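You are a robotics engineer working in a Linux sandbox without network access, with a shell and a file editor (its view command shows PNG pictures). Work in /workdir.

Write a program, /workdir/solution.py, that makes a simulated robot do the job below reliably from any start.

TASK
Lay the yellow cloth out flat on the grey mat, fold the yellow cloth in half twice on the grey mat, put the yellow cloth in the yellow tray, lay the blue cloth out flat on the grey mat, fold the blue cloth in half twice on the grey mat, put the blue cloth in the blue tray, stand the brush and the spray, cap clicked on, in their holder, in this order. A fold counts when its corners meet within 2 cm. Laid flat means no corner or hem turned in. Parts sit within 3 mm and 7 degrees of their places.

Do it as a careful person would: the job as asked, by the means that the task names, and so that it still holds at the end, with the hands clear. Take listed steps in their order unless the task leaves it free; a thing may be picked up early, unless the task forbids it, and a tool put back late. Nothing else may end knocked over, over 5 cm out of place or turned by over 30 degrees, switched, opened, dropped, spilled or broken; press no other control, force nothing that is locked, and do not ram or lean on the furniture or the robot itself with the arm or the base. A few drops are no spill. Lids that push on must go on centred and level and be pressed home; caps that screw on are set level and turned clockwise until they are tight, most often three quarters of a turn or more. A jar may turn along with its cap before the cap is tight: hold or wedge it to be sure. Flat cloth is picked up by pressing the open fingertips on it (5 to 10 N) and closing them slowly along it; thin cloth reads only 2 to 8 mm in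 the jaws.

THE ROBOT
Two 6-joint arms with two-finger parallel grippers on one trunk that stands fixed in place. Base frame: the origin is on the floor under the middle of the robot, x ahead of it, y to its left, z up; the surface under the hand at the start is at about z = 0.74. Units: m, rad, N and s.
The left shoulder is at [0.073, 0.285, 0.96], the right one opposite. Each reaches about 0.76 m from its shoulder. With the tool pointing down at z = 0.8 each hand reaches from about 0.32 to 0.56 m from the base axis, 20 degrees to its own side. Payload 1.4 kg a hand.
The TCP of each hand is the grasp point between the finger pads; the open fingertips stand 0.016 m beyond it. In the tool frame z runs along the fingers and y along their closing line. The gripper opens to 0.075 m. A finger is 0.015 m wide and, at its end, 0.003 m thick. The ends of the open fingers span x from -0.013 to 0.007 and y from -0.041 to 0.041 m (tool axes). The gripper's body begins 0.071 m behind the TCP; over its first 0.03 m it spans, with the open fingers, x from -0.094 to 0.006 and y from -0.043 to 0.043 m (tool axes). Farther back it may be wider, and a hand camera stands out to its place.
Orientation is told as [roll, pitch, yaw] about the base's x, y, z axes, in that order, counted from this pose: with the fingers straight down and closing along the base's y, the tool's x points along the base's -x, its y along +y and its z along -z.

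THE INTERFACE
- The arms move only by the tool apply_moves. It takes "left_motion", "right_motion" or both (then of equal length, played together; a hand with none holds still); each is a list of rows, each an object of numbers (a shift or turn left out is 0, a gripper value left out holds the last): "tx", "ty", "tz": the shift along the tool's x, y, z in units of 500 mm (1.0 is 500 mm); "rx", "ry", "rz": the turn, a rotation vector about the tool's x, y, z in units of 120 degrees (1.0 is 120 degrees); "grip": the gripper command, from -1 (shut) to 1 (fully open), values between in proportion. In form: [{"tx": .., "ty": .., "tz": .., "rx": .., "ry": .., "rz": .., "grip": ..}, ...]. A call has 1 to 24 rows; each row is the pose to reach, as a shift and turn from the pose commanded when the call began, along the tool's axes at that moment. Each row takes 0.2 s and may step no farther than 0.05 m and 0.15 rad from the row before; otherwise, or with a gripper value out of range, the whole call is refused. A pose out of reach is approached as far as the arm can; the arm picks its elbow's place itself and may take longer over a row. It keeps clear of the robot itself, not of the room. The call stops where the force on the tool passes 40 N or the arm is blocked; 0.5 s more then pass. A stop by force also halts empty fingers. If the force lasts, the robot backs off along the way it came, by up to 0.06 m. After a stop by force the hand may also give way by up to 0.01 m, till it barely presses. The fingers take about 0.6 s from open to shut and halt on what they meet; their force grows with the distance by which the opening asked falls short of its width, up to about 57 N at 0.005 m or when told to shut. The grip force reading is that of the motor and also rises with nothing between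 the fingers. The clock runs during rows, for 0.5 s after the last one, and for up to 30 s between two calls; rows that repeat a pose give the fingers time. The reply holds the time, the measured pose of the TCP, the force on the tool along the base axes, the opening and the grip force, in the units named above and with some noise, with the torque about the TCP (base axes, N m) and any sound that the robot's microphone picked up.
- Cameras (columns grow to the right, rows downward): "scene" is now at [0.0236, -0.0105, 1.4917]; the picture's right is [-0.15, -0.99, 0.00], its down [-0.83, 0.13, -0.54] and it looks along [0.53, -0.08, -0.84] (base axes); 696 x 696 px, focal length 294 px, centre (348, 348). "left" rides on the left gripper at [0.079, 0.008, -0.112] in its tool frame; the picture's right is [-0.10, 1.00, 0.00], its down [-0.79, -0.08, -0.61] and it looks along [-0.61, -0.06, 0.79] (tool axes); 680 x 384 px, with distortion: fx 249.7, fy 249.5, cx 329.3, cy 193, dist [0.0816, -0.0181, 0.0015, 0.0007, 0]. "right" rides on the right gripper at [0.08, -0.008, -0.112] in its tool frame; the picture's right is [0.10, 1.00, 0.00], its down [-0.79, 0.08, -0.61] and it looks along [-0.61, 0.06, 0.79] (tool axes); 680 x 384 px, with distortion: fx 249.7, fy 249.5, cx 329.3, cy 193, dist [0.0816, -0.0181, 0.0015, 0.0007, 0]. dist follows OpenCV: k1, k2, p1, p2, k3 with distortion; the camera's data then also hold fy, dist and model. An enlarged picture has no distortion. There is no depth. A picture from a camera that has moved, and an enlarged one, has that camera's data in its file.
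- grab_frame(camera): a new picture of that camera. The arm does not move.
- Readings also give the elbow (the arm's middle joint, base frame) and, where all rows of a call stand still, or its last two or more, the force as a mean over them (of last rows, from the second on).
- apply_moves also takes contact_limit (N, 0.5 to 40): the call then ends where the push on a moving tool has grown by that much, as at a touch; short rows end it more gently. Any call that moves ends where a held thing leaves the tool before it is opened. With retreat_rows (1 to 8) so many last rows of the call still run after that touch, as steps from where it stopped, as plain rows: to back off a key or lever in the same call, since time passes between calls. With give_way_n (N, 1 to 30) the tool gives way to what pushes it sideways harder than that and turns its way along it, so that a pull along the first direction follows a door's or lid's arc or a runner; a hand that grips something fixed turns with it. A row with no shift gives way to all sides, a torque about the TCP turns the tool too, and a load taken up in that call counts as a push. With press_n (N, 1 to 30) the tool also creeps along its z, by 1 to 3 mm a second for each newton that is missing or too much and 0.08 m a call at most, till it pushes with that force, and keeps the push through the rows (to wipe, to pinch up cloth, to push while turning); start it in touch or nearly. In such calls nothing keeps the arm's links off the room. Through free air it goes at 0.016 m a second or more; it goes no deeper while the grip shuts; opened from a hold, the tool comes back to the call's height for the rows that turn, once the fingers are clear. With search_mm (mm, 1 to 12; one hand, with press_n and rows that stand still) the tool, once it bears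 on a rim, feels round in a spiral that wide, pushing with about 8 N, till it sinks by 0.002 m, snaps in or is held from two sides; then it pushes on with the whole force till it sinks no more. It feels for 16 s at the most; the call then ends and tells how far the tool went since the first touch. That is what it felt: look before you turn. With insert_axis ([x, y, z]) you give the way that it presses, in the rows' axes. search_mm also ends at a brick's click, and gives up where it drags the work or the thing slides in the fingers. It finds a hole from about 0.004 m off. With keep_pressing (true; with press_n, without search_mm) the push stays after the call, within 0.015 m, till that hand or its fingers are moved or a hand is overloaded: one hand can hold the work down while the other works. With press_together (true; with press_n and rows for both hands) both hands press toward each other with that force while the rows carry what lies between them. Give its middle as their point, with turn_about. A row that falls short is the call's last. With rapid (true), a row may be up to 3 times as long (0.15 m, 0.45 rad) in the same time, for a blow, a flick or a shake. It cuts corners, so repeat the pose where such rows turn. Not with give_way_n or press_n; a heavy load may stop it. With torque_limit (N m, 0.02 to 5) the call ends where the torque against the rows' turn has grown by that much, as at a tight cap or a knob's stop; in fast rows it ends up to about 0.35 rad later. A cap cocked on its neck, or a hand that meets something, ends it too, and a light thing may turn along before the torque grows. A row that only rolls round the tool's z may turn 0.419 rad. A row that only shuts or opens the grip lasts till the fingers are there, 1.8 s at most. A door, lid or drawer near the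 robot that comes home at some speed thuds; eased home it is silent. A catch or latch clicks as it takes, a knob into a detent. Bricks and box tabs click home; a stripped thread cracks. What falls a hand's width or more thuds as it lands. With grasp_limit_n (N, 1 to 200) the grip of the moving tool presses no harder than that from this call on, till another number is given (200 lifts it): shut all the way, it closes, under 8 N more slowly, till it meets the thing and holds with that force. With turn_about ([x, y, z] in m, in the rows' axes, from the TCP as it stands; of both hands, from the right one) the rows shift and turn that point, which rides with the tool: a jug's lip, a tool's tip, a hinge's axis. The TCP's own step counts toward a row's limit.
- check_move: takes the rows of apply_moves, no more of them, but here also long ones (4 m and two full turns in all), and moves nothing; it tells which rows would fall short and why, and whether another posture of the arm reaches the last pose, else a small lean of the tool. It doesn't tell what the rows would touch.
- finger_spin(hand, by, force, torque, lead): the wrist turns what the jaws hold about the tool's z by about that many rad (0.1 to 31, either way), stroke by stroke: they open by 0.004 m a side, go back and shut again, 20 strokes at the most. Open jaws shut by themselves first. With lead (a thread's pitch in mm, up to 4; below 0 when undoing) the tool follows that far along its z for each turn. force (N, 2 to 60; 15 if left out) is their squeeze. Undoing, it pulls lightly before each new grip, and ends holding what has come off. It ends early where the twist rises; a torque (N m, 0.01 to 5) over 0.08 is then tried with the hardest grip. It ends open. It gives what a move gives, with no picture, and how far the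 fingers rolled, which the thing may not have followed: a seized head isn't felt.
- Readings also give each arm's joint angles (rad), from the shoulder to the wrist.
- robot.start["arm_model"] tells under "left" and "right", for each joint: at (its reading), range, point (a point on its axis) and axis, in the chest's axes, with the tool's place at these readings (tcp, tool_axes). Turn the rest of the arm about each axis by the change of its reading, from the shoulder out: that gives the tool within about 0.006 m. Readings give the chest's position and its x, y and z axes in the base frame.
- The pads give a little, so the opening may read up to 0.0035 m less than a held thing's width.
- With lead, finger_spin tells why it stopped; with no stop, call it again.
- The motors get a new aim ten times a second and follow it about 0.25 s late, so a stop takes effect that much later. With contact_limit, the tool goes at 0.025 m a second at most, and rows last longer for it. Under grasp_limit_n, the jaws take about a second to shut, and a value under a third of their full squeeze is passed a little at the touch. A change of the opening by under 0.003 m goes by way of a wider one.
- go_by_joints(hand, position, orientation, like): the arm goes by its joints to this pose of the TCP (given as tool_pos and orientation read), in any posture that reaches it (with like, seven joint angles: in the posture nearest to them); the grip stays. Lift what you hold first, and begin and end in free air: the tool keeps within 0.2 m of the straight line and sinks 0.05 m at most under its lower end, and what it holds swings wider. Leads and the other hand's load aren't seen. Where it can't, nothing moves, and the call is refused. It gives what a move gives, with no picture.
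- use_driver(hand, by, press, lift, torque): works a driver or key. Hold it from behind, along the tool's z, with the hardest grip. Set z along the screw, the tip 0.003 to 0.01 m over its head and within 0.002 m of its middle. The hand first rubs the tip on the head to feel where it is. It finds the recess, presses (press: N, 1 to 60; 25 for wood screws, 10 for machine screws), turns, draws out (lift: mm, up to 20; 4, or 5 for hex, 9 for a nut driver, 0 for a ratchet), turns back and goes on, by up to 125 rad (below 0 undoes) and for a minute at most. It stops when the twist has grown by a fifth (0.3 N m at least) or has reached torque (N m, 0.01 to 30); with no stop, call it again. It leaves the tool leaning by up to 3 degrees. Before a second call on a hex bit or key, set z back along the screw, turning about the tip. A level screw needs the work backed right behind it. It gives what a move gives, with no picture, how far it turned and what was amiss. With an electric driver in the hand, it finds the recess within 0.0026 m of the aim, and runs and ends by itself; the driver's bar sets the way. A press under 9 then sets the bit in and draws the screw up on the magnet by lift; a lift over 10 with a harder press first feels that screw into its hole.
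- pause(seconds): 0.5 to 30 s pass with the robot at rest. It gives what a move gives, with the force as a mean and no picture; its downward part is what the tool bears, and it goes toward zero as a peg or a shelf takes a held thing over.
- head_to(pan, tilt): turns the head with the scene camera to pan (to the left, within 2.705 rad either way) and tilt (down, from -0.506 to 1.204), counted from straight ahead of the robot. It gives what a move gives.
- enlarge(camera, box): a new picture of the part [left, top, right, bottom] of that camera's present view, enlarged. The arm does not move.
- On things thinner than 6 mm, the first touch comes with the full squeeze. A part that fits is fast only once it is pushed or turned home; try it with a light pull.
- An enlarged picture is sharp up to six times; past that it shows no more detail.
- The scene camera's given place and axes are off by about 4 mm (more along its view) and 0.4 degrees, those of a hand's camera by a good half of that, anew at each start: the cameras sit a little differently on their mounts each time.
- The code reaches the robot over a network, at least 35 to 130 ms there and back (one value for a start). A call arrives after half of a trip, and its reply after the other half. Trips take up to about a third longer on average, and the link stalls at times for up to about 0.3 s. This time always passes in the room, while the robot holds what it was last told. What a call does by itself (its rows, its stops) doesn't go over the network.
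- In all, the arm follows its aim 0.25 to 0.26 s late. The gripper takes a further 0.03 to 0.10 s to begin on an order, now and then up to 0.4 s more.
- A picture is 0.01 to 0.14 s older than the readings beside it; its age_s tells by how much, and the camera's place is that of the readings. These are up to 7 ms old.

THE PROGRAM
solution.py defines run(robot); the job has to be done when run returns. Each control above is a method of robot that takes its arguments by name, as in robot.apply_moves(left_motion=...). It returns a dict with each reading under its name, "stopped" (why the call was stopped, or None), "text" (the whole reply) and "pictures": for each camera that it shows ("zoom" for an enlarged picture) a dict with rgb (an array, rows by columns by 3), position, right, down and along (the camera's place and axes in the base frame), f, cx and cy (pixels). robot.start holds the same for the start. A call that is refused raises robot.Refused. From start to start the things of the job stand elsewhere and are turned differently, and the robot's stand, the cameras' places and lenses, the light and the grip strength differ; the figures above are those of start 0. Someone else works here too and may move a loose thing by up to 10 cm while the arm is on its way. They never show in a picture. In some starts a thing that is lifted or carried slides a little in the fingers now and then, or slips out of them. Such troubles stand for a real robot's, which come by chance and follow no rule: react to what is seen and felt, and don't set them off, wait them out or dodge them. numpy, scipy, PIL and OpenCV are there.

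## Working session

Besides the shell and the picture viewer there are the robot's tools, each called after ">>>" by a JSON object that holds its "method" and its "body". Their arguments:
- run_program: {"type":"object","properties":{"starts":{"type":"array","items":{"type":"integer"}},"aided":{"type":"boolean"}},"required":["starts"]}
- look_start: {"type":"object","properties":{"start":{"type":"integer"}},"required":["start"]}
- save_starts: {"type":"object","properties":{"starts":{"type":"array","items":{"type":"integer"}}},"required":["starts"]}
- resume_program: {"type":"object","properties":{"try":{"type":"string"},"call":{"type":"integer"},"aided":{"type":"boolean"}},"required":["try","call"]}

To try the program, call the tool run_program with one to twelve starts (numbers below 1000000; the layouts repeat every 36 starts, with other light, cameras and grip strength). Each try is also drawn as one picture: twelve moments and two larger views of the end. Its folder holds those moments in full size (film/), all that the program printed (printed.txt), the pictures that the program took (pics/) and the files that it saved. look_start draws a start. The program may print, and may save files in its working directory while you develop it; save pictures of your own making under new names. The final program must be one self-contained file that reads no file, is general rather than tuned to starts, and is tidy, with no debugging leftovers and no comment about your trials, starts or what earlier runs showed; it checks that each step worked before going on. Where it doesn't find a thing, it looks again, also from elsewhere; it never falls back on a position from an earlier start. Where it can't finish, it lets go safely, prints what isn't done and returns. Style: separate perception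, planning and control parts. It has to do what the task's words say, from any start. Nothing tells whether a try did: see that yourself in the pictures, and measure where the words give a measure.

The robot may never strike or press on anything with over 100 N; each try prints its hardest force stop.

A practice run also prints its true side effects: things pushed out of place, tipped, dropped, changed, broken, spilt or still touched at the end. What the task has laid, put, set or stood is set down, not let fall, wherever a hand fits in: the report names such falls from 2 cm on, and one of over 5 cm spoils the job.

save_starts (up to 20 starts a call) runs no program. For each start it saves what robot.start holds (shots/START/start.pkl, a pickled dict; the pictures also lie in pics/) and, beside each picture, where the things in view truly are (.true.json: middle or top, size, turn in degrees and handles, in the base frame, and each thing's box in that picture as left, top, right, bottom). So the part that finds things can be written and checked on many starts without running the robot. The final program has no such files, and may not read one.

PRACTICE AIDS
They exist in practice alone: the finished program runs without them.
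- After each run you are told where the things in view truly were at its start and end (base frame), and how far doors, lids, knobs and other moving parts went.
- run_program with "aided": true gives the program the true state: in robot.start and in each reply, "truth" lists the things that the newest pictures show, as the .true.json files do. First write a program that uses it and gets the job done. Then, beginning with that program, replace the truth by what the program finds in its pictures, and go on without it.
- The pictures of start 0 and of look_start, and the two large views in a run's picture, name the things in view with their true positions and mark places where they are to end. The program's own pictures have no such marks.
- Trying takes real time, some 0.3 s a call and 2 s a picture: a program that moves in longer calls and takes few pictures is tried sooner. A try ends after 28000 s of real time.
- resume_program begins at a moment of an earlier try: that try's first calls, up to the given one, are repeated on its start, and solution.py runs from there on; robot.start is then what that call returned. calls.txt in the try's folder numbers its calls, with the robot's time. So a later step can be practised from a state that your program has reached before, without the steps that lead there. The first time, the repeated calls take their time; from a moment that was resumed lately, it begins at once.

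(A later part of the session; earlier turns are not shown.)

```bash
cd /workdir && cat src/30_cloth.py src/00_head.py src/90_job.py
```

```text
# ----------------------------------------------------------------------------
# Perception: trays and cloths
# ----------------------------------------------------------------------------

COLOURS = {"yellow": (24, 122), "blue": (106, 95)}  # hue, least saturation
TRAY_HALF, TRAY_RIM, TRAY_FLOOR = 0.088, 0.02, 0.004
CLOTH_SIDE, CLOTH_HEIGHT = 0.25, 0.002
SPREAD_AREA = 0.044
SHARP = 0.25  # the least squareness of a free corner


def colour_mask(view, colour):
    hue, least = COLOURS[colour]
    hsv = cv2.cvtColor(cv2.GaussianBlur(view.rgb, (0, 0), 0.7), cv2.COLOR_RGB2HSV).astype(np.float32)
    return ((abs(wrap(hsv[..., 0] - hue, 180)) < 11) & (hsv[..., 1] > least) & (hsv[..., 2] > 25)).astype(np.uint8)


def hull_mask(view, points):
    hull = cv2.convexHull(np.round(view.project(points) * 8).astype(np.int32))
    return cv2.fillConvexPoly(np.zeros(view.rgb.shape[:2], np.uint8), hull, 1, shift=3)


def tray_box(tray, margin=0.0):
    return [at(place, height) for place in tray.place(SQUARE * (TRAY_HALF + margin)) for height in (0.0, TRAY_RIM)]


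def find_tray(view, colour):
    """The square of this colour that has a tray's size, or None."""
    mask = colour_mask(view, colour).astype(np.float32)
    grid = Grid(view.on_level(np.array(mask.shape[::-1]) / 2), 0.45, 0.003)
    top = view.sample(mask, grid.points(TRAY_RIM / 2))
    size, best = int(2 * TRAY_HALF / grid.step), (0.0, None)
    for yaw in np.radians(np.arange(-45, 45, 5)):
        turn = cv2.getRotationMatrix2D(tuple((np.array(top.shape) - 1) / 2), -np.degrees(yaw), 1.0)
        upright = cv2.warpAffine(top, turn, top.shape)
        inside, near, far = (cv2.blur(upright, (n, n)) * n * n for n in (size - 2, size + 4, size + 10))
        score = 3 * inside / (size - 2) ** 2 - 2 - (far - near) / (12 * size + 84)
        row, column = np.unravel_index(score.argmax(), score.shape)
        pixel = cv2.invertAffineTransform(turn) @ [column, row, 1]
        best = max(best, (score.max(), Square(grid.place(pixel), yaw)), key=lambda pair: pair[0])
    return refine_tray(view, mask, best[1]) if best[0] > 0.35 else None


def tray_is_at(view, colour, tray):
    return colour_mask(view, colour)[hull_mask(view, tray_box(tray, -0.003)) > 0].mean() > 0.95


def refine_tray(view, mask, tray):
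    """Fit the tray's silhouette to the mask's border."""
    inner = cv2.distanceTransform(mask.astype(np.uint8), cv2.DIST_L2, 5)
    distance = cv2.distanceTransform(1 - mask.astype(np.uint8), cv2.DIST_L2, 5) - inner
    shares = np.linspace(0.12, 0.88, 15)[:, None]

    def gaps(x):
        square, points = Square(x[:2], x[2]), []
        corners = square.place(SQUARE * TRAY_HALF)
        for a, b in zip(corners, np.roll(corners, -1, 0)):
            faces_camera = left_of(b - a) @ (view.pose.p[:2] - a) < 0
            points += [at(place, 0.002 if faces_camera else TRAY_RIM) for place in a + shares * (b - a)]
        return ndimage.map_coordinates(distance, view.project(points).T[::-1], order=1, mode="nearest")

    x = least_squares(gaps, [*tray.middle, tray.yaw], loss="cauchy", f_scale=2.0, x_scale=[0.01, 0.01, 0.1]).x
    return Square(x[:2], x[2])


def resampled(loop, step=0.001):
    closed = np.vstack([loop, loop[:1]])
    length = np.r_[0, np.cumsum(np.linalg.norm(np.diff(closed, axis=0), axis=1))]
    marks = np.arange(0, length[-1], step)
    return np.stack([np.interp(marks, length, closed[:, k]) for k in (0, 1)], 1)


def signed_area(loop):
    return 0.5 * float(np.sum(loop[:, 0] * np.roll(loop[:, 1], -1) - loop[:, 1] * np.roll(loop[:, 0], -1)))


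@dataclass
class Corner:
    """A sharp turn of a cloth's outline, which runs counterclockwise."""
    place: np.ndarray
    index: int
    edges: np.ndarray  # directions of the outline's two arms: the one before, the one after
    angle: float
    square: float  # near 1 for a sharp right angle
    quality: float  # near 1 if it also lies flat and single

    @property
    def inward(self):
        return unit(self.edges.sum(0))


@dataclass
class Hem:
    """A stretch of the outline that may be a hem between two corners."""
    ends: np.ndarray
    ways: np.ndarray  # its direction from each end
    length: float
    score: float  # above 0 for a likely one


class Cloth:
    """A cloth as one picture shows it, laid onto the table's plane."""

    def __init__(self, view, mask, hidden, height):
        self.view, self.mask, self.height = view, mask, height
        contour = max(cv2.findContours(mask, cv2.RETR_EXTERNAL, cv2.CHAIN_APPROX_NONE)[0], key=len)[:, 0]
        contour = ndimage.gaussian_filter1d(contour.astype(float), 1.0, axis=0, mode="wrap")
        outline = resampled(view.on_level(contour, height)[:, :2])
        self.outline = outline if signed_area(outline) > 0 else outline[::-1]
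        self.area = signed_area(self.outline)
        self.grid = Grid((outline.min(0) + outline.max(0)) / 2, np.ptp(outline, axis=0) / 2 + 0.02, 0.001)
        self.filled = cv2.fillPoly(np.zeros(self.grid.shape, np.uint8),
                                   [np.round(self.grid.pixel(outline)).astype(np.int32)], 1)
        self.depth = cv2.distanceTransform(self.filled, cv2.DIST_L2, 5) * self.grid.step
        self.middle = self.grid.place(np.argwhere(self.filled).mean(0)[::-1])
        self.top = view.sample(view.rgb, self.grid.points(height))
        self.creases = self._creases()
        pixels = np.round(view.project([at(place, height) for place in self.outline])).astype(int)
        pixels = np.clip(pixels, 0, np.array(mask.shape[::-1]) - 1)
        self.cut = cv2.dilate(hidden, np.ones((9, 9), np.uint8))[pixels[:, 1], pixels[:, 0]] > 0
        self.corners = self._corners()

    def _creases(self):
        """The steepness of the shading within the outline, in shares of the brightness per millimetre."""
        inside = (self.depth > 0.0025).astype(np.float32)
        light = np.log(self.top.max(-1).astype(np.float32) + 5)
        smooth = cv2.GaussianBlur(light * inside, (0, 0), 1.5) / (cv2.GaussianBlur(inside, (0, 0), 1.5) + 1e-6)
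        return np.hypot(*np.gradient(smooth)) * inside

    def stretch(self, index, first, last):
        return self.outline[np.arange(index + first, index + last, np.sign(last - first)) % len(self.outline)]

    def _angles(self, span):
        before, after = (np.roll(self.outline, k, 0) - self.outline for k in (span, -span))
        return (np.arctan2(*before.T[::-1]) - np.arctan2(*after.T[::-1])) % (2 * np.pi)

    def _corners(self):
        sharp, wide = self._angles(9), self._angles(30)
        turn = sharp + self._angles(18)
        peaks = (turn == ndimage.minimum_filter1d(turn, 21, mode="wrap")) & (np.minimum(sharp, wide + 0.2) < 2.5)
        corners = []
        for index in np.nonzero(peaks & ~ndimage.maximum_filter1d(self.cut, 21, mode="wrap"))[0]:
            arms = [self.stretch(index, 3 * way, 22 * way) for way in (-1, 1)]
            edges = np.array([unit(arm[-7:].mean(0) - arm[:7].mean(0)) for arm in arms])
            angle = (heading(edges[0]) - heading(edges[1])) % (2 * np.pi)
            place = self.outline[index]
            if 0.5 < angle < 2.4:
                normals = np.array([left_of(edge) for edge in edges])
                meeting = np.linalg.solve(normals, [n @ arm.mean(0) for n, arm in zip(normals, arms)])
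                place = meeting if norm(meeting - place) < 0.005 else place
            shape = np.array([(sharp[index] - 1.68) / 0.3, (angle - np.pi / 2) / 0.25, (wide[index] - np.pi / 2) / 0.35])
            near = (np.linalg.norm(self.grid.points()[..., :2] - place, axis=-1) < 0.04) & (self.depth > 0.003)
            creased = np.percentile(self.creases[near], 92) if near.any() else 1.0
            square = float(np.exp(-shape @ shape / 4))
            corners.append(Corner(place, int(index), edges, angle, square, square / (1 + (creased / 0.03) ** 2)))
        return corners

    def hems(self):
        """Stretches between two corners, scored by how long, straight and smooth they are."""
        hems = []
        for a, b in itertools.permutations([corner for corner in self.corners if corner.angle < 2.6], 2):
            count, chord, line = (b.index - a.index) % len(self.outline), norm(b.place - a.place), unit(b.place - a.place)
            if not 0.12 < chord < CLOTH_SIDE + 0.018 or not 100 < count < 330:
                continue
            points = self.stretch(a.index, 0, count)
            insets = (points - a.place) @ left_of(line)
            band = points[count // 8:-count // 8:2, None] + np.outer([0.004, 0.008, 0.014, 0.022], left_of(line))
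            rough = np.minimum(self.grid.look_up(self.creases, band), 0.05).mean()
            length = min(CLOTH_SIDE, chord + 0.6 * (count / 1000 - chord) * (insets.min() > -0.015))
            ends = sum(0.6 * c.square + 0.3 * c.quality - 0.5 * max(0.0, c.angle - 1.9) for c in (a, b))
            score = 8 * (length - CLOTH_SIDE) + 25 * insets.min() - 6 * insets.max() - 50 * rough + ends
            ways = np.array([unit(points[55] - points[8]), unit(points[-55] - points[-8])])
            hems.append(Hem(np.array([a.place, b.place]), ways, length, float(score)))
        return hems

    def within(self, place, distance):
        """The middle of what lies of the cloth at this distance from a place on its outline."""
        places = self.grid.place(np.argwhere(self.filled)[:, ::-1])
        return places[np.argsort(abs(np.linalg.norm(places - place, axis=1) - distance))[:150]].mean(0)

    def pleat_share(self, start, end):
        """How far along this side of the cloth, as a share, its shading is the roughest."""
        shares, inward = np.linspace(0.08, 0.92, 40), left_of(unit(end - start))
        inward = inward * np.sign(inward @ (self.middle - start))
        places = start + shares[:, None, None] * (end - start) + np.array([0.02, 0.04, 0.06, 0.08])[:, None] * inward
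        weights = self.grid.look_up(self.creases, places).mean(1) ** 2 + 1e-9
        return float(weights @ shares / weights.sum())

    def halfway(self, start, end):
        """The middle of a side, counting the length that a ripple takes up."""
        hidden = max(0.0, CLOTH_SIDE + 0.004 - norm(end - start))
        return (start + end) / 2 + unit(end - start) * hidden / 2 * np.clip((self.pleat_share(start, end) - 0.5) / 0.15, -1, 1)

    def tip(self, place):
        """The sharp, free corner at this place, or None."""
        tips = [corner for corner in self.corners if norm(corner.place - place) < 0.016 and corner.square > SHARP]
        return max(tips, key=lambda corner: corner.square, default=None)


class Quad:
    """Four straight hems fitted to a cloth's outline, counterclockwise."""

    def __init__(self, cloth):
        outline = cloth.outline
        corners = cv2.boxPoints(cv2.minAreaRect(outline.astype(np.float32))).astype(float)
        corners = corners if signed_area(corners) > 0 else corners[::-1]
        for _ in range(3):
            shares, insets = self._measure(corners, outline)
            lines = []
            for k, start in enumerate(corners):
                mine = (abs(insets).argmin(0) == k) & (abs(shares[k] - 0.5) < 0.4)
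                points = outline[mine] if mine.sum() > 10 else np.array([start, corners[(k + 1) % 4]])
                line = cv2.fitLine((1000 * points).astype(np.float32), cv2.DIST_HUBER, 0, 0.01, 0.01).ravel()
                lines.append([*left_of(line[:2]), left_of(line[:2]) @ line[2:] / 1000])
            pairs = np.stack([np.roll(lines, 1, 0), lines], 1)
            if abs(np.linalg.det(pairs[..., :2])).min() < 0.5:
                break
            corners = np.linalg.solve(pairs[..., :2], pairs[..., 2:])[..., 0]
        shares, insets = self._measure(corners, outline)
        self.corners, self.middle = corners, corners.mean(0)
        self.lengths = np.linalg.norm(np.roll(corners, -1, 0) - corners, axis=1)
        self.midpoints = (np.roll(corners, -1, 0) + corners) / 2
        self.corner_gaps = np.maximum(np.linalg.norm(outline[:, None] - corners, axis=-1).min(0), 0.0)
        self.hem_gaps = np.array([np.max(abs(insets[k]), initial=0.0,
                                         where=(abs(insets).argmin(0) == k) & (abs(shares[k] - 0.5) < 0.4))
                                  for k in range(4)])

    @staticmethod
    def _measure(corners, points):
        """For each hem and point: how far along the hem it lies, as a share, and how far inside."""
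        hems = np.roll(corners, -1, 0) - corners
        offsets = points - corners[:, None]
        lengths = np.linalg.norm(hems, axis=1, keepdims=True) + 1e-9
        return ((offsets * hems[:, None]).sum(-1) / lengths ** 2,
                (offsets * (hems[:, ::-1] * [-1, 1])[:, None]).sum(-1) / lengths)

    def inward(self, k):
        return unit(unit(self.corners[k - 1] - self.corners[k]) + unit(self.corners[(k + 1) % 4] - self.corners[k]))

    def hem(self, k, cloth):
        """This side as a hem, between the cloth's nearest points to its corners."""
        corners = np.roll(self.corners, -k, 0)[:2]
        way = unit(corners[1] - corners[0])
        ends = cloth.outline[np.linalg.norm(cloth.outline[:, None] - corners, axis=-1).argmin(0)]
        flaw = self.corner_gaps[k] + self.corner_gaps[(k + 1) % 4] + self.hem_gaps[k]
        return Hem(ends, np.array([way, -way]), min(CLOTH_SIDE, self.lengths[k]), -12 * flaw + 8 * min(0.0, self.lengths[k] - CLOTH_SIDE))

    def facing(self, way):
        """The number of the hem that lies farthest this way."""
        return int(np.argmax([left_of(unit(self.corners[k] - self.corners[(k + 1) % 4])) @ way for k in range(4)]))


def is_spread(cloth, quad):
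    """Whether the cloth lies single and four-sided, though it may be pleated or have a tip turned in."""
    return cloth.area > SPREAD_AREA and quad.hem_gaps.max() < 0.022 and 0.17 < quad.lengths.min() and quad.lengths.max() < 0.29


def has_full_size(cloth, quad):
    """Whether its hems are straight and of their whole length, whatever the tips are like."""
    ends = np.array([cloth.tip(corner).place if cloth.tip(corner) else corner for corner in quad.corners])
    sides = np.linalg.norm(ends - np.roll(ends, 1, 0), axis=1) - CLOTH_SIDE
    return sides.min() > -0.011 and sides.max() < 0.014 and cloth.area > 0.0605 and quad.hem_gaps.max() < 0.009


def is_folded(quad, way, length, width):
    """Whether the outline is a clean rectangle, so long across this way and so wide along it."""
    sides = np.roll(quad.lengths, -quad.facing(way)) - [length, width] * 2
    return sides.min() > -0.012 and sides.max() < 0.019 and quad.corner_gaps.max() < 0.013 and quad.hem_gaps.max() < 0.009


def is_stowed(cloth, tray):
    """Whether the cloth lies within the tray, neither bunched up nor come apart."""
    hull = cv2.convexHull(cloth.outline.astype(np.float32))
    return (abs(tray.offset(cloth.outline)).max() < TRAY_HALF + 0.03 and 0.012 < cv2.contourArea(hull) < 0.022
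            and cv2.minEnclosingCircle(hull)[1] < 0.11)


def contact(cloth, tray):
    """The middle of where the cloth lies against the tray's rim or over it; None if it does not."""
    touching = abs(tray.offset(cloth.outline)).max(1) < TRAY_HALF + 0.012
    return cloth.outline[touching].mean(0) if touching.sum() > 8 else None


def overhang(mat, places):
    """How far these places reach beyond the mat."""
    return float(abs(mat.offset(places)).max() - MAT_HALF)


def find_cloth(view, colour, tray=None):
    """The largest patch of this colour outside its tray, or None."""
    hidden = np.zeros(view.rgb.shape[:2], np.uint8)
    hidden[[0, -1]] = hidden[:, [0, -1]] = 1
    if tray is not None:
        hidden |= hull_mask(view, tray_box(tray, 0.004))
    mask = cv2.morphologyEx(colour_mask(view, colour) & (1 - hidden), cv2.MORPH_OPEN, np.ones((2, 2), np.uint8))
    return largest_patch(view, np.maximum(mask, np.roll(mask, -1, (0, 1))) & colour_mask(view, colour) & (1 - hidden), hidden, CLOTH_HEIGHT)


def find_stowed_cloth(empty, view, colour):
    """The cloth in its tray, which is paler than the tray in a like picture of it empty; or None."""
    before, now = (np.ptp(np.log(cv2.GaussianBlur(picture.rgb, (0, 0), 1.5) + 8.0), axis=-1) for picture in (empty, view))
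    mask = colour_mask(view, colour) & ((before - now > 0.025) | (colour_mask(empty, colour) == 0))
    for operation, size in ((cv2.MORPH_OPEN, 3), (cv2.MORPH_CLOSE, 9), (cv2.MORPH_OPEN, 7)):
        mask = cv2.morphologyEx(mask, operation, np.ones((size, size), np.uint8))
    return largest_patch(view, mask, np.zeros_like(mask), 2 * TRAY_FLOOR)


def largest_patch(view, mask, hidden, height):
    count, labels, stats, _ = cv2.connectedComponentsWithStats(mask)
    if count < 2 or stats[1:, cv2.CC_STAT_AREA].max() < 600:
        return None
    return Cloth(view, (labels == 1 + stats[1:, cv2.CC_STAT_AREA].argmax()).astype(np.uint8), hidden, height)


def has_moved(before, now, colour):
    """Whether the later of two like pictures shows this colour where the earlier one does not."""
    new = colour_mask(now, colour) > cv2.dilate(colour_mask(before, colour), np.ones((7, 7), np.uint8))
    return cv2.morphologyEx(new.astype(np.uint8), cv2.MORPH_OPEN, np.ones((3, 3), np.uint8)).sum() > 200
"""Fold two cloths into their trays, then stand the brush and the capped spray in their holder.

Parts: geometry and models, perception, planning, control, and the job itself.
Lengths are in metres, in a frame in which the mat lies level at TABLE.
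"""
import itertools
import re
from collections import Counter
from dataclasses import dataclass, replace

import cv2
import numpy as np
from scipy import ndimage
from scipy.optimize import least_squares
from scipy.spatial.transform import Rotation

HANDS = ("left", "right")
SIDE = {"left": 1.0, "right": -1.0}
TABLE = 0.74
MAT_HALF = 0.17
UP = np.array([0.0, 0.0, 1.0])


class Failed(Exception):
    """A step did not work and has no further remedy."""


# ----------------------------------------------------------------------------
# The whole job
# ----------------------------------------------------------------------------

STEPS = ("lay flat, fold twice and stow the yellow cloth", "lay flat, fold twice and stow the blue cloth",
         "stand the brush in the holder", "click the cap on the spray", "stand the spray in the holder")


def do_steps(motion, cameras, room):
    """Work through the steps, yielding after each."""
    items = ItemJob(motion, cameras, room)
    cloths = [ClothJob(motion, cameras, room, colour, side) for colour, side in (("yellow", 1), ("blue", -1))]
    for cloth in cloths:
        cloth.find_tray()
    for cloth in cloths:
        items.look()
        yield cloth.do()
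    yield items.stand_in_holder(BRUSH)
    yield items.put_cap_on()
    for kind in (SPRAY, BRUSH):
        items.stand_in_holder(kind)
    yield items.put_cap_on()


def run(robot):
    motion = Motion(robot)
    cameras, room, done = Cameras(motion), None, 0
    try:
        room = Room(motion.arms, set_up(motion, cameras))
        for _ in do_steps(motion, cameras, room):
            print("Done:", STEPS[done])
            done += 1
    except (Failed, robot.Refused) as reason:
        if room:
            Hands(motion, cameras, room).stand_down()
        print(f"Stopped: {reason}.\nNot done:", "; ".join(STEPS[done:]))
```

```bash
cd /workdir && cat src/50_control.py dev/dbg.py
```

```text
# ----------------------------------------------------------------------------
# Control: moves, cameras and touches
# ----------------------------------------------------------------------------

ROW_TIME, MAX_ROWS = 0.2, 24
FREE_GRIP = 200.0  # the grasp limit that is none


def grip_value(opening):
    return float(np.clip(2 * opening / FULL_OPENING - 1, -1, 1))


class Motion:
    """Moves the hands between true poses, keeping track of what is commanded."""

    def __init__(self, robot):
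        self.robot = robot
        self.reply = robot.start
        self.arms = {hand: Arm(hand) for hand in HANDS}
        self.command = {hand: self.reading(hand) for hand in HANDS}
        self.adrift = dict.fromkeys(HANDS, False)
        self.opening = {hand: FULL_OPENING if self.width(hand) > 0.07 else self.width(hand) for hand in HANDS}

    def call(self, name, **arguments):
        reply = getattr(self.robot, name)(**arguments)
        if "left_tool_pos" in reply:
            self.reply = reply
        return reply

    def reading(self, hand):
        turn = Rotation.from_euler("xyz", self.reply[hand + "_orientation"]).as_matrix()
        return Pose(np.array(self.reply[hand + "_tool_pos"], float), turn @ POINTING_DOWN)

    def pose(self, hand):
        return self.arms[hand].true_pose(self.reading(hand))

    def width(self, hand):
        return self.reply[hand + "_gripper_width"]

    def squeeze(self, hand):
        return self.reply[hand + "_gripper_force"]

    def force(self, hand):
        return np.array(self.reply[hand + "_force"], float)

    def _rows(self, hand, steps):
        start, rows = self.command[hand], []
        for pose, opening in steps:
            shift = start.R.T @ (pose.p - start.p) / 0.5
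            turn = rot_vector(start.R.T @ pose.R) / np.radians(120)
            values = map(float, (*shift, *turn, grip_value(opening)))
            rows.append(dict(zip(("tx", "ty", "tz", "rx", "ry", "rz", "grip"), values)))
        return rows

    def _short_rows(self, rows, scale):
        """The rows cut up so that none steps too far, each with the number of the row that it came from."""
        last, result = self.command, []
        for number, row in enumerate(rows):
            poses = {hand: self.arms[hand].within_reach(pose) for hand, (pose, _) in row.items()}
            count = 1 + int(max(max(norm(pose.p - last[hand].p) / 0.049, norm(rot_vector(last[hand].R.T @ pose.R)) / 0.147)
                                for hand, pose in poses.items()) / scale)
            result += [(number, {hand: (last[hand].towards(pose, (k + 1) / count), row[hand][1]) for hand, pose in poses.items()})
                       for k in range(count)]
            last = poses
        return result

    def play(self, steps, persist=False, **options):
        """Run rows of (commanded pose, opening) per hand. Returns why they ended early, or None.

        With persist they go on after a row that falls short or in which the jaws come up empty.
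        """
        rows = [{hand: way[min(k, len(way) - 1)] for hand, way in steps.items()} for k in range(max(map(len, steps.values())))]
        while rows:
            short = self._short_rows(rows, 3 if options.get("rapid") else 1)
            numbers, part = zip(*short[:MAX_ROWS])
            reply = self.call("apply_moves", **{hand + "_motion": self._rows(hand, [row[hand] for row in part])
                                                for hand in steps}, **options)
            cut = reply["stopped"] or " ".join(f"{key} {reply[key]}" for key in reply if "out of reach" in key)
            row = re.search(r"row (\d+)", cut)
            done = int(np.clip(int(row.group(1)), 1, len(part))) if row else len(part)
            for hand in steps:
                self.command[hand], self.opening[hand] = part[done - 1][hand]
            for hand in HANDS:
                if reply["stopped"] or f"{hand} hand" in cut:
                    self.command[hand] = self.reading(hand)
                    self.adrift[hand] |= not reply["stopped"]
            if cut and not (persist and ("out of reach" in cut or "left the tool" in cut)):
                return cut
            rows = rows[numbers[done - 1] + 1:] if cut else [row for _, row in short[MAX_ROWS:]]
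        return None

    def resume_command(self, hand):
        """In free air, command the pose anew if a row has fallen short or the hand is far from it."""
        if self.adrift[hand] or norm(self.lead(hand).p) > 0.025:
            command = self.command[hand]
            angles = Rotation.from_matrix(command.R @ POINTING_DOWN).as_euler("xyz")
            try:
                self.call("go_by_joints", hand=hand, position=command.p.tolist(), orientation=angles.tolist(),
                          like=list(self.reply[hand + "_joint angles"]))
                self.adrift[hand] = False
            except self.robot.Refused:
                pass

    def steps(self, ways, speed, openings=None, leads=None):
        """Rows through the true poses in ways, all hands passing theirs together."""
        rows = {hand: [] for hand in ways}
        last, passed = dict(self.command), {hand: self.reading(hand) for hand in ways}
        for poses in zip(*ways.values()):
            aims = {hand: self.arms[hand].reading_for(pose) for hand, pose in zip(ways, poses)}
            goal = {hand: aim.led(leads[hand]) if leads else self.arms[hand].overcoming(passed[hand], aim)
                    for hand, aim in aims.items()}
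            passed = aims
            count = max(max(norm(goal[hand].p - last[hand].p) / (speed * ROW_TIME),
                            norm(rot_vector(last[hand].R.T @ goal[hand].R)) / 0.14) for hand in ways)
            count = max(1, int(np.ceil(count)))
            for hand in ways:
                opening = (openings or {}).get(hand, self.opening[hand])
                rows[hand] += [(last[hand].towards(goal[hand], (k + 1) / count), opening) for k in range(count)]
            last.update(goal)
        return rows

    def move(self, ways, speed=0.22, openings=None, leads=None, **options):
        return self.play(self.steps(ways, speed, openings, leads), **options)

    def travel(self, ways, openings=None, **options):
        """Go through these true poses in free air, turning the joints evenly."""
        rows = {hand: [] for hand in ways}
        last = {hand: self.arms[hand].joints(self.command[hand]) for hand in ways}
        for poses in zip(*ways.values()):
            goal = {hand: self.arms[hand].joints(self.arms[hand].reading_for(pose)) for hand, pose in zip(ways, poses)}
            for count in itertools.count(1):
                part = {hand: [self.arms[hand].chain(q)[0] for q in np.linspace(last[hand], goal[hand], count + 1)]
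                        for hand in ways}
                if all(norm(b.p - a.p) < 0.06 and norm(rot_vector(a.R.T @ b.R)) < 0.24
                       for way in part.values() for a, b in zip(way, way[1:])):
                    break
            for hand in ways:
                rows[hand] += [(pose, (openings or {}).get(hand, self.opening[hand])) for pose in part[hand][1:]]
            last = goal
        for hand, way in rows.items():
            (end, opening), before = way.pop(), way[-1][0] if way else self.command[hand]
            way += [(before.towards(end, share), opening) for share in (0.55, 0.85, 1.0, 1.0)]
        return self.play(rows, rapid=True, **options)

    def lead(self, hand):
        """How far the command is ahead of the reading."""
        command, reading = self.command[hand], self.reading(hand)
        return Pose(command.p - reading.p, command.R @ reading.R.T)

    def press(self, poses, force):
        """From just above, press down at these true poses. Returns the leads that keep the push."""
        lags = {hand: self.lead(hand) for hand in poses}
        leads = {hand: lags[hand].led(self.arms[hand].give(pose, -force * UP)) for hand, pose in poses.items()}
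        rows = self.steps({hand: [pose] for hand, pose in poses.items()}, 0.1, leads=lags)
        for hand, pose in poses.items():
            touch, opening = rows[hand][-1]
            push = self.arms[hand].reading_for(pose).led(leads[hand])
            rows[hand] += [(touch, opening), (push, opening)]
        self.play(rows)
        return leads

    def settle(self, goals, reach=0.0015, turn=0.006, tries=4):
        """Push the commands on until the hands, which trail them, stand at these true poses."""
        goals = {hand: self.arms[hand].reading_for(pose) for hand, pose in goals.items()}
        for _ in range(tries):
            steps = {}
            for hand, goal in goals.items():
                arm, now = self.arms[hand], self.reading(hand)
                if norm(goal.tip - now.tip) > reach or norm(rot_vector(goal.R @ now.R.T)) > turn:
                    q, aimed = arm.joints(now), arm.joints(self.command[hand])
                    error = np.clip(arm.joints(goal) - q, -0.03, 0.03)
                    lead = np.sign(error) * np.clip(np.sign(error) * (aimed - q), 0.6 * arm.LAG, 3 * arm.LAG)
                    aim = arm.chain(np.where(abs(error) > min(0.0012, reach), q + error + lead, aimed))[0]
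                    steps[hand] = [(aim, self.opening[hand])]
            if not steps:
                return None
            cut = self.play(steps)
            if cut:
                return cut
        return None

    def grip(self, openings, rows=1, **options):
        """Take the jaws to these openings evenly, with the hands standing still."""
        return self.play({hand: [(self.command[hand], self.opening[hand] + (goal - self.opening[hand]) * (k + 1) / rows)
                                 for k in range(rows)] for hand, goal in openings.items()}, **options)


class Cameras:
    """Takes pictures and gives them their cameras' true poses."""

    def __init__(self, motion):
        self.motion = motion
        self.correction = Pose(np.zeros(3), np.eye(3))
        self.wide, self.head = {}, None

    def _take(self, camera, name, **arguments):
        reply = self.motion.call(name, camera=camera, **arguments)
        view = View(next(iter(reply["pictures"].values())))
        if camera == "scene":
            view.pose = Pose(view.told.p + self.correction.p, self.correction.R @ view.told.R)
        else:
            view.pose = self.motion.arms[camera].true_camera(self.motion.reading(camera), view.told)
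        return view

    def whole(self, camera):
        self.wide[camera] = self._take(camera, "grab_frame")
        return self.wide[camera]

    def enlarged(self, camera, box):
        return self._take(camera, "enlarge", box=[int(round(v)) for v in box])

    def scene(self, places, border=0.0, height=0.0):
        """An enlarged scene picture that holds these places on the table."""
        wide = self.wide["scene"]
        corners = [at(place + border * corner, z) for place in np.atleast_2d(places)
                   for corner in SQUARE for z in (0.0, height)]
        pixels = wide.project(corners)
        size = len(wide.rgb)
        half = float(np.clip(np.ptp(pixels, axis=0).max() / 2, size / 12, size / 2))
        middle = np.clip((pixels.min(0) + pixels.max(0)) / 2, half, size - half)
        return self.enlarged("scene", [*(middle - half), *(middle + half)])

    def glance(self, find):
        """Turn the head this way and that until find(view) gives something, and turn it back."""
        pan, tilt = self.head
        for more_pan, more_tilt in ((0.0, 0.0), (0.4, -0.1), (-0.4, -0.1)):
            self.motion.call("head_to", pan=pan + more_pan, tilt=tilt + more_tilt)
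            found = find(self.enlarged("scene", [140, 140, 556, 556]))
            if found:
                break
        self.motion.call("head_to", pan=pan, tilt=tilt)
        return found

    def close_up(self, hand, points):
        """An enlarged picture from a hand that holds these points."""
        wide = self.whole(hand)
        pixels, size = wide.project(points), np.array(wide.rgb.shape[1::-1])
        half = size / 2 * np.clip((np.ptp(pixels, axis=0) / size).max(), 0.25, 0.7)
        middle = np.clip((pixels.min(0) + pixels.max(0)) / 2, half, size - half)
        return self.enlarged(hand, [*(middle - half), *(middle + half)])


def by_hand(way):
    """A list of poses per hand, from a list of steps that each give every hand's pose."""
    return {hand: [step[hand] for step in way] for hand in way[0]}


class Hands:
    """Takes the hands between their parking places and the work."""

    def __init__(self, motion, cameras, room):
        self.motion, self.cameras, self.room = motion, cameras, room

    def approach(self, poses, openings=None):
        """Whether the hands got from their parking places to these poses."""
        via = self.room.way_in(poses)
        if via is None: DBG(' APPROACH no way')  #DEV
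        if via is None or self.motion.travel(by_hand(via + [poses]), openings, persist=True):
            return False
        for hand in poses:
            self.motion.resume_command(hand)
        if any(norm(self.motion.pose(hand).tip - pose.tip) > 0.02 for hand, pose in poses.items()): DBG(' APPROACH off', [((self.motion.pose(hand).tip - pose.tip) * 1e3).round() for hand, pose in poses.items()])  #DEV
        return all(norm(self.motion.pose(hand).tip - pose.tip) < 0.035 for hand, pose in poses.items())

    def park(self, hands, rise=0.0):
        motion, poses = self.motion, {hand: self.motion.pose(hand) for hand in hands}
        if rise:
            poses = {hand: self.room.raised(hand, pose, rise * UP) or pose.moved(rise * UP) for hand, pose in poses.items()}
            motion.move(by_hand([poses]), speed=0.15, persist=True)
        parked, via = {hand: parking_pose(hand) for hand in hands}, self.room.way_in(poses)
        if via is None and len(hands) > 1:
            for hand in sorted(hands, key=lambda hand: poses[hand].p[0]):
                self.park([hand])
            return
        motion.travel(by_hand((via or []) + [parked]), persist=True)
        for hand in hands:
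            motion.resume_command(hand)

    def stand_down(self):
        """Set down whatever a hand still holds, and park both."""
        for hand in HANDS:
            if self.motion.opening[hand] == 0:
                pose = self.motion.pose(hand)
                if self.motion.width(hand) > 0.0005:
                    self.motion.move({hand: [pose.moved((TABLE + 0.01 - pose.tip[2]) * UP)]}, speed=0.05, contact_limit=6)
                self.motion.grip({hand: PINCH_OPENING})
            if norm(self.motion.pose(hand).p - parking_pose(hand).p) > 0.03:
                self.park([hand], 0.06)


import pickle as _pk, time as _time, os as _os
np.set_printoptions(precision=4, suppress=True, linewidth=200)
_T0 = _time.time()
def DBG(*a):
    with open('log.txt', 'a') as f: print(*a, file=f)
_N = [0]
def SAVE(name, obj):
    _N[0] += 1
    if isinstance(obj, np.ndarray):
        cv2.imwrite(f'd{_N[0]:03d}_{name}.jpg', obj[..., ::-1] if obj.ndim == 3 else obj, [1, 92])
    else:
        d = {k: ((v.p, v.R) if isinstance(v, Pose) else v) for k, v in obj.__dict__.items()}
        _pk.dump(d, open(f'd{_N[0]:03d}_{name}.pk', 'wb'))
def LOAD(f):
    v = View.__new__(View); d = _pk.load(open(f, 'rb'))
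    v.__dict__.update({k: (Pose(*x) if isinstance(x, tuple) else x) for k, x in d.items()}); return v
_call = Motion.call
_CALLS = [0]
def _logged(self, name, **k):
    t0 = self.reply['time_s']; r = _call(self, name, **k); _CALLS[0] += 1
    n = len(k.get('left_motion', k.get('right_motion', [])))
    with open('texts.txt', 'a') as f: print(f'#{_CALLS[0]} {name} rows={n} dt={r.get("time_s", t0) - t0:.1f}', ' | '.join(l for l in r['text'].split('\n') if not any(w in l for w in ('elbow', 'chest', 'torque:', 'head pan', 'orientation'))) if name == 'apply_moves' else '', file=f)
    cut = r.get('stopped') or next((key + ' ' + str(r[key]) for key in r if 'out of reach' in key), None)
    extra = [l for l in r['text'].split('\n') if ('sound' in l or 'leant' in l or 'heard' in l)]
    if cut or extra: DBG('   !', _CALLS[0], name, cut, extra)
    if 'truth' in r: self.truth = {**getattr(self, 'truth', {}), **{t['name']: t for t in r['truth']}}
    return r
Motion.call = _logged
def NOW(m): return f"[#{_CALLS[0]} t={m.reply['time_s']} real={_time.time()-_T0:.0f}]"
def DRAW(cloth, marks=(), scale=2):
    im = cv2.resize(cloth.top, None, fx=scale, fy=scale, interpolation=cv2.INTER_CUBIC)
    P = lambda p: tuple(int(v) for v in np.round((cloth.grid.pixel(p) + 0.5) * scale - 0.5))
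    for c in cloth.corners:
        col = (255, 0, 0) if c.quality > 0.3 else (255, 255, 255)
        cv2.circle(im, P(c.place), 4, col, 1)
        cv2.putText(im, f'{c.quality:.2f}', P(c.place + 0.012 * c.inward), 0, 0.5, col, 1)
    for p in marks: cv2.drawMarker(im, P(p), (255, 0, 255), 1, 12, 2)
    cv2.putText(im, f'A={cloth.area*1e4:.0f}', (2, im.shape[0] - 5), 0, 0.6, (0, 255, 0), 1)
    n = max(im.shape[:2] + (330 * scale,)); out = np.zeros((n, n, 3), np.uint8); out[:im.shape[0], :im.shape[1]] = im
    return out
def STATE(m, hs=('right',)):
    def tipz(h): p = m.pose(h); return round(((p.tip[2] - TABLE) - 0.005 * abs(p.R[2, 0])) * 1e3, 1)
    return ' | '.join(f"{h[0]} {m.pose(h).tip[:2].round(3)} z={tipz(h)} tilt={np.degrees(m.pose(h).R[2,1]):.1f} w={m.width(h)*1e3:.1f} g={m.reply[h+'_gripper_force']:.0f} F={m.force(h).round(0)}" for h in hs) + f" t={m.reply['time_s']} #{_CALLS[0]}"
_NAMES = {'brush': 'dust brush', 'spray': 'screen spray', 'cap': 'spray cap'}
def TRUTH(hand, b):
    T = getattr(hand.motion, 'truth', {}); t = T.get(_NAMES[b.kind.name])
    if not t or 'grey mat' not in T: return (b.foot - [0, 0, TABLE]).round(4).tolist()
    c = np.array(t['centre']) + np.r_[hand.room.mat.middle - T['grey mat']['top'][:2], 0]
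    return f"err{((b.foot + b.axis * t['size'][2] / 2 - c) * 1e3).round(1).tolist()} tilt{t.get('tilt')}"
def SIGHT(hand, view, body, seen, tag='sight'):
    im = view.rgb.copy()
    for b, col in ((body, (0, 255, 0)), (seen, (255, 0, 255))):
        for p in view.project(silhouette(b.kind, b.foot, b.axis, view.pose.p)) if b else (): cv2.circle(im, tuple(np.round(np.clip(p, -9, 999)).astype(int).tolist()), 2, col, -1)
    SAVE(f'{tag}_{body.kind.name}', im); SAVE(f'{tag}_{body.kind.name}', view)
    DBG(' ', tag, body.kind.name, 'expected', TRUTH(hand, body), 'seen', seen and (((seen.foot - body.foot) * 1e3).round(1).tolist(), TRUTH(hand, seen), round(float(likeness(view, item_mask(view, body.kind.colour), body.kind, seen.foot, seen.axis)), 2)))

PHOTOS = {'keep': (), 'air': False}
def SNAP(hands, hs, label):
    if label not in PHOTOS['keep']: return
    ims = []
    for h in hs:
        im = cv2.resize(hands.cameras.enlarged(h, [235, 75, 435, 188]).rgb, (400, 226), interpolation=cv2.INTER_AREA); im = np.clip(im.astype(np.float32) ** 0.8 * 3.3, 0, 255).astype(np.uint8)
        cv2.putText(im, f'{h[0]} {label} w={hands.motion.width(h)*1e3:.1f}', (3, 216), 0, 0.55, (255, 0, 255), 2); ims.append(im)
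    SAVE('snap_' + label, np.vstack(ims))
def AIR(hands):
    if PHOTOS['air']: SAVE('air', hands.cameras.scene([hands.motion.pose(h).tip[:2] for h in HANDS], 0.05, 0.10).rgb)
def SEEN(job, name):
    cl, q = job.cloth, job.quad
    if cl is None: DBG('SEEN', name, None); return
    SAVE(name, cl.view); SAVE(name, DRAW(cl, q.corners))
    tips = [round(max((c.square for c in cl.corners if norm(c.place - k) < 0.016), default=0.0), 1) for k in q.corners]
    DBG('SEEN', job.colour, name, f'd{_N[0]:03d} A={cl.area*1e4:.0f} len', (q.lengths * 1e3).round().astype(int).tolist(), 'cgap', (q.corner_gaps * 1e3).round().astype(int).tolist(), 'hgap', int(q.hem_gaps.max() * 1e3), 'tips', tips, 'over', round(overhang(job.room.mat, cl.outline) * 1e3), NOW(job.hands.motion))
def RESUMED(robot):
    """Motion, cameras and room at a resumed moment, with the start's calibration cached."""
    no = int(_os.getcwd().split('start')[-1].split('_')[0]); m = Motion(robot); c = Cameras(m); f = f'/workdir/cal/{no}.pk'
    if m.reply['time_s'] > 1:
        for h in HANDS: m.adrift[h] = True; m.resume_command(h)
    if _os.path.exists(f) and m.reply['time_s'] > 1:
        d = _pk.load(open(f, 'rb')); c.head = d['head']; c.correction = Pose(*d['corr']); mat = Square(*d['mat'])
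        for h in HANDS: m.arms[h].errors = d[h]
        m.move({h: [parking_pose(h)] for h in HANDS})
        m.call('head_to', pan=c.head[0], tilt=c.head[1]); c.whole('scene')
    else:
        mat = set_up(m, c); d = dict(head=c.head, corr=(c.correction.p, c.correction.R), mat=(mat.middle, mat.yaw), **{h: m.arms[h].errors for h in HANDS})
        _pk.dump(d, open('cal.pk', 'wb'))
    DBG(_os.getcwd(), mat, NOW(m))
    return m, c, Room(m.arms, mat)
def FILM(hands, label, hs=HANDS, box=(170, 0, 510, 192)):
    ims = []
    for h in hs:
        im = cv2.resize(hands.cameras.enlarged(h, box).rgb, (510, 288), interpolation=cv2.INTER_AREA); im = np.clip(im.astype(np.float32) ** 0.8 * 3.3, 0, 255).astype(np.uint8)[::-1, ::-1].copy()
        cv2.putText(im, f'{h[0]} {label} z={(hands.motion.pose(h).tip[2]-TABLE)*1e3:.0f} w={hands.motion.width(h)*1e3:.1f}', (3, 280), 0, 0.6, (255, 0, 255), 2); ims.append(im)
    SAVE('film_' + label, np.vstack(ims))
def ZOOM(H, h, label, box=(215, 60, 455, 196), size=(420, 238)):
    im = cv2.resize(H.cameras.enlarged(h, box).rgb, size, interpolation=cv2.INTER_AREA); im = np.clip(im.astype(np.float32) ** 0.8 * 3.3, 0, 255).astype(np.uint8)[::-1, ::-1].copy()
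    cv2.putText(im, f'{h[0]} {label} z={(H.motion.pose(h).tip[2]-TABLE)*1e3:.0f} w={H.motion.width(h)*1e3:.1f}', (3, size[1] - 8), 0, 0.55, (255, 0, 255), 2); return im
def SHEET(name, ims, cols=4):
    ims = ims + [ims[0] * 0] * (-len(ims) % cols); SAVE(name, np.vstack([np.hstack(ims[k:k + cols]) for k in range(0, len(ims), cols)]))
def AFTER_DOWN(hand, held, find_place):
    if not PHOTOS.get('after'): return
    h = hand.look_at_held(held); T = getattr(hand.motion, 'truth', {})
    if held.kind is CAP and 'spray cap' in T and 'screen spray' in T: DBG('   TRUE cap-spray', ((np.array(T['spray cap']['centre']) - T['screen spray']['centre']) * 1e3).round(1), T['spray cap'].get('tilt'), T['screen spray'].get('tilt'))
```

```bash
cd /workdir && grep -h "SEEN .* fold1" runs/04[0-9]_*/log.txt | cut -c1-130; echo; grep -h "SEEN .* fold2" runs/04[0-9]_*/log.txt runs/05*/log.txt | cut -c1-130; cat dev/f2.py
```

```text
SEEN yellow fold1 d013 A=324 len [262, 125, 257, 126] cgap [9, 4, 1, 1] hgap 4 tips [0.1, 0.9, 0.8, 1.0] over -14 [#46 t=143.8 rea
SEEN yellow fold1 d021 A=296 len [248, 132, 223, 125] cgap [7, 13, 4, 2] hgap 8 tips [0.3, 0.8, 0.9, 0.8] over -44 [#86 t=192.1 re
SEEN yellow fold1 d020 A=333 len [267, 129, 255, 129] cgap [7, 6, 1, 2] hgap 3 tips [0.8, 0.6, 0.7, 0.6] over -11 [#152 t=219.6 re
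SEEN yellow fold1 d033 A=338 len [289, 138, 247, 125] cgap [9, 33, 6, 3] hgap 26 tips [1.0, 0.0, 0.2, 0.0] over -22 [#258 t=399.0 
SEEN blue fold1 d028 A=336 len [125, 258, 131, 276] cgap [19, 6, 3, 5] hgap 18 tips [0.0, 0.7, 0.7, 1.0] over -3 [#221 t=341.4 rea
SEEN yellow fold1 d012 A=326 len [257, 126, 253, 129] cgap [1, 4, 1, 2] hgap 5 tips [0.8, 0.8, 0.3, 0.9] over -17 [#92 t=134.8 rea
SEEN blue fold1 d010 A=329 len [124, 259, 133, 253] cgap [1, 4, 5, 2] hgap 3 tips [1.0, 0.7, 0.9, 0.9] over -15 [#95 t=129.5 real=
SEEN yellow fold1 d035 A=335 len [259, 131, 255, 129] cgap [1, 5, 1, 2] hgap 4 tips [1.0, 0.9, 0.5, 0.7] over -15 [#217 t=314.5 re
SEEN yellow fold1 d026 A=288 len [135, 248, 109, 248] cgap [14, 7, 25, 5] hgap 22 tips [0.0, 1.0, 0.0, 0.6] over -8 [#214 t=367.4 
SEEN blue fold1 d014 A=325 len [127, 255, 126, 258] cgap [2, 2, 1, 6] hgap 3 tips [0.6, 0.8, 0.4, 0.7] over -26 [#118 t=165.6 real
SEEN yellow fold1 d037 A=328 len [262, 128, 253, 127] cgap [2, 7, 1, 0] hgap 6 tips [1.0, 0.6, 0.5, 0.8] over -21 [#230 t=341.7 re
SEEN yellow fold1 d026 A=333 len [263, 132, 257, 125] cgap [0, 5, 2, 2] hgap 4 tips [1.0, 0.9, 0.8, 0.9] over -6 [#236 t=364.1 rea
SEEN yellow fold1 d012 A=326 len [127, 260, 126, 255] cgap [1, 3, 2, 2] hgap 2 tips [1.0, 1.0, 0.9, 0.9] over -18 [#102 t=152.6 re
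SEEN blue fold1 d030 A=325 len [260, 125, 254, 129] cgap [6, 1, 2, 3] hgap 3 tips [0.8, 0.9, 0.9, 0.8] over -13 [#235 t=355.3 real
SEEN blue fold1 d016 A=329 len [256, 126, 262, 129] cgap [1, 3, 7, 2] hgap 3 tips [1.0, 0.9, 0.6, 0.9] over -24 [#136 t=219.3 real
SEEN blue fold1 d032 A=327 len [256, 127, 260, 126] cgap [0, 2, 3, 1] hgap 2 tips [1.0, 0.9, 0.8, 1.0] over -20 [#237 t=374.7 real
SEEN yellow fold1 d012 A=330 len [128, 260, 124, 266] cgap [4, 3, 5, 7] hgap 8 tips [0.5, 0.9, 1.0, 0.5] over -5 [#105 t=141.6 rea
SEEN yellow fold1 d029 A=321 len [126, 260, 125, 255] cgap [0, 3, 4, 3] hgap 2 tips [1.0, 1.0, 1.0, 0.8] over -8 [#236 t=347.8 rea
SEEN blue fold1 d047 A=320 len [126, 260, 126, 253] cgap [1, 7, 6, 5] hgap 4 tips [1.0, 0.4, 0.5, 0.4] over -19 [#177 t=263.1 real
SEEN yellow fold1 d065 A=332 len [253, 131, 259, 129] cgap [2, 4, 0, 3] hgap 4 tips [0.9, 0.8, 0.8, 0.8] over -13 [#273 t=414.2 re
SEEN yellow fold1 d069 A=322 len [251, 128, 260, 126] cgap [3, 3, 4, 7] hgap 5 tips [0.5, 0.9, 0.3, 0.4] over -26 [#306 t=433.1 re
SEEN yellow fold1 d063 A=330 len [267, 126, 259, 127] cgap [21, 9, 1, 2] hgap 14 tips [0.0, 0.0, 0.5, 0.3] over -16 [#308 t=448.4 
SEEN yellow fold1 d055 A=333 len [259, 129, 256, 131] cgap [1, 3, 4, 5] hgap 3 tips [1.0, 1.0, 0.9, 0.6] over -11 [#234 t=333.2 re
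SEEN yellow fold1 d069 A=330 len [263, 129, 256, 127] cgap [6, 8, 1, 4] hgap 4 tips [0.4, 0.9, 1.0, 0.4] over -21 [#322 t=476.0 re
SEEN yellow fold1 d061 A=320 len [270, 129, 247, 123] cgap [8, 16, 4, 8] hgap 11 tips [0.3, 0.0, 0.3, 0.0] over -27 [#222 t=318.5 
SEEN yellow fold1 d069 A=319 len [254, 123, 257, 128] cgap [2, 7, 2, 7] hgap 5 tips [0.7, 0.8, 0.9, 0.4] over -26 [#284 t=449.9 re
SEEN yellow fold1 d057 A=328 len [264, 127, 257, 126] cgap [2, 4, 2, 4] hgap 1 tips [1.0, 0.9, 0.8, 0.4] over -11 [#265 t=371.1 re
SEEN yellow fold1 d136 A=331 len [260, 132, 258, 125] cgap [3, 6, 11, 3] hgap 9 tips [0.5, 0.9, 0.2, 0.3] over -11 [#400 t=483.7 r
SEEN yellow fold1 d074 A=328 len [257, 123, 255, 134] cgap [3, 5, 3, 4] hgap 4 tips [1.0, 0.2, 0.7, 0.8] over -8 [#312 t=445.6 rea
SEEN blue fold1 d063 A=317 len [131, 254, 122, 256] cgap [7, 11, 9, 11] hgap 5 tips [0.9, 0.0, 0.1, 0.1] over -24 [#330 t=501.7 re
SEEN blue fold1 d021 A=328 len [124, 252, 136, 254] cgap [4, 1, 4, 4] hgap 4 tips [0.8, 0.9, 0.6, 1.0] over -3 [#190 t=297.6 real=

SEEN yellow fold2 d019 A=192 len [155, 179, 125, 127] cgap [8, 43, 5, 1] hgap 31 tips [0.4, 0.0, 1.0, 0.6] over -49 [#117 t=168.1 
SEEN blue fold2 d017 A=175 len [133, 125, 143, 132] cgap [2, 3, 4, 4] hgap 5 tips [0.9, 0.6, 0.6, 0.6] over -56 [#120 t=164.4 real
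SEEN yellow fold2 d042 A=176 len [147, 126, 134, 130] cgap [16, 2, 2, 6] hgap 13 tips [0.0, 1.0, 0.8, 0.3] over -39 [#242 t=349.1 
SEEN blue fold2 d021 A=182 len [138, 138, 126, 141] cgap [10, 3, 3, 2] hgap 7 tips [0.6, 1.0, 1.0, 1.0] over -50 [#143 t=201.1 rea
SEEN yellow fold2 d044 A=186 len [164, 128, 135, 130] cgap [28, 3, 2, 5] hgap 22 tips [0.0, 1.0, 0.9, 0.2] over -33 [#254 t=380.3 
SEEN yellow fold2 d033 A=180 len [137, 153, 126, 132] cgap [6, 17, 4, 4] hgap 15 tips [0.1, 0.0, 0.7, 0.5] over -39 [#260 t=394.5 
SEEN blue fold2 d037 A=216 len [204, 120, 106, 229] cgap [56, 2, 3, 1] hgap 22 tips [0.0, 0.2, 1.0, 0.0] over -11 [#261 t=385.3 re
SEEN blue fold2 d023 A=173 len [135, 121, 138, 134] cgap [7, 4, 0, 11] hgap 16 tips [0.4, 0.6, 1.0, 0.0] over -39 [#159 t=253.8 re
SEEN blue fold2 d039 A=174 len [133, 126, 137, 134] cgap [4, 3, 5, 2] hgap 2 tips [0.8, 0.8, 0.5, 1.0] over -55 [#261 t=404.5 real
SEEN yellow fold2 d036 A=182 len [176, 115, 140, 136] cgap [39, 7, 13, 9] hgap 26 tips [0.0, 0.9, 0.0, 0.5] over -28 [#262 t=379.6
SEEN blue fold2 d053 A=172 len [129, 127, 142, 131] cgap [4, 5, 0, 9] hgap 7 tips [0.4, 0.6, 0.9, 0.8] over -67 [#200 t=292.4 real
SEEN yellow fold2 d071 A=176 len [148, 143, 119, 128] cgap [13, 5, 7, 0] hgap 8 tips [0.5, 0.6, 0.8, 0.5] over -63 [#298 t=444.5 r
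SEEN yellow fold2 d075 A=182 len [128, 160, 130, 134] cgap [5, 15, 3, 9] hgap 13 tips [0.2, 0.9, 1.0, 0.2] over -48 [#329 t=464.3 
SEEN yellow fold2 d061 A=174 len [131, 136, 126, 138] cgap [5, 2, 2, 14] hgap 6 tips [0.7, 0.7, 0.9, 0.0] over -56 [#257 t=363.6 r
SEEN yellow fold2 d075 A=222 len [237, 103, 126, 210] cgap [62, 2, 4, 12] hgap 22 tips [0.0, 0.0, 0.9, 0.0] over -9 [#345 t=506.2 
SEEN yellow fold2 d075 A=195 len [146, 120, 161, 152] cgap [15, 2, 9, 23] hgap 19 tips [1.0, 1.0, 0.0, 0.0] over 7 [#310 t=486.7 r
SEEN yellow fold2 d063 A=172 len [148, 122, 127, 136] cgap [10, 5, 2, 14] hgap 10 tips [0.6, 0.8, 0.5, 0.0] over -58 [#289 t=402.9
SEEN yellow fold2 d080 A=181 len [126, 153, 130, 137] cgap [6, 2, 16, 6] hgap 12 tips [0.2, 1.0, 0.3, 0.6] over -53 [#336 t=477.3 
SEEN blue fold2 d069 A=168 len [137, 118, 126, 143] cgap [6, 3, 2, 11] hgap 7 tips [0.5, 1.0, 0.6, 0.4] over -67 [#355 t=533.0 rea
SEEN blue fold2 d027 A=195 len [154, 144, 135, 142] cgap [4, 29, 4, 12] hgap 24 tips [0.6, 0.0, 0.8, 0.8] over -46 [#213 t=332.0 r
SEEN yellow fold2 d009 A=186 len [158, 130, 134, 136] cgap [26, 10, 4, 7] hgap 21 tips [0.0, 0.1, 0.5, 0.0] over -61 [#34 t=165.3 
SEEN yellow fold2 d005 A=173 len [133, 128, 132, 135] cgap [7, 3, 2, 6] hgap 2 tips [0.1, 1.0, 0.9, 0.7] over -60 [#34 t=172.4 rea
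import sys,glob,re
for run in sys.argv[2:]:
  for f in sorted(glob.glob(f'runs/{run}_start*/log.txt')):
    L=open(f).read().split('\n'); on=False
    for l in L:
        if l.startswith(' '+sys.argv[1]+' '): on=True; out=[f.split('/')[1].replace('start',''), 'lean '+' '.join(re.findall(r'\], (-?[\d.]+)\)',l))]; n=0
        elif on:
            wg=' '.join(f'{w}/{g}' for w,g in re.findall(r'w=([\d.]+) g=(\d+)',l))
            if l.startswith(' landed'): out.append('z '+' '.join(re.findall(r'z=(-?[\d.]+)',l))+' F '+' '.join(x.split()[-1].strip('.') for x in re.findall(r'F=\[([^\]]*)\]',l)))
            if l.startswith(' closed'): out.append('C '+wg)
            if l.startswith(' flaps'): out.append(re.search(r'\[[^\]]*\]',l).group(0).replace('.','').replace('  ',' '))
            if l.startswith(' carried') and n<2: out.append('L '+wg); n+=1
            if l.startswith('SEEN'): on=False; print(' | '.join(out), '=>', ' '.join(l.split()[4:]).split(' tips')[0].replace(',',''))
```

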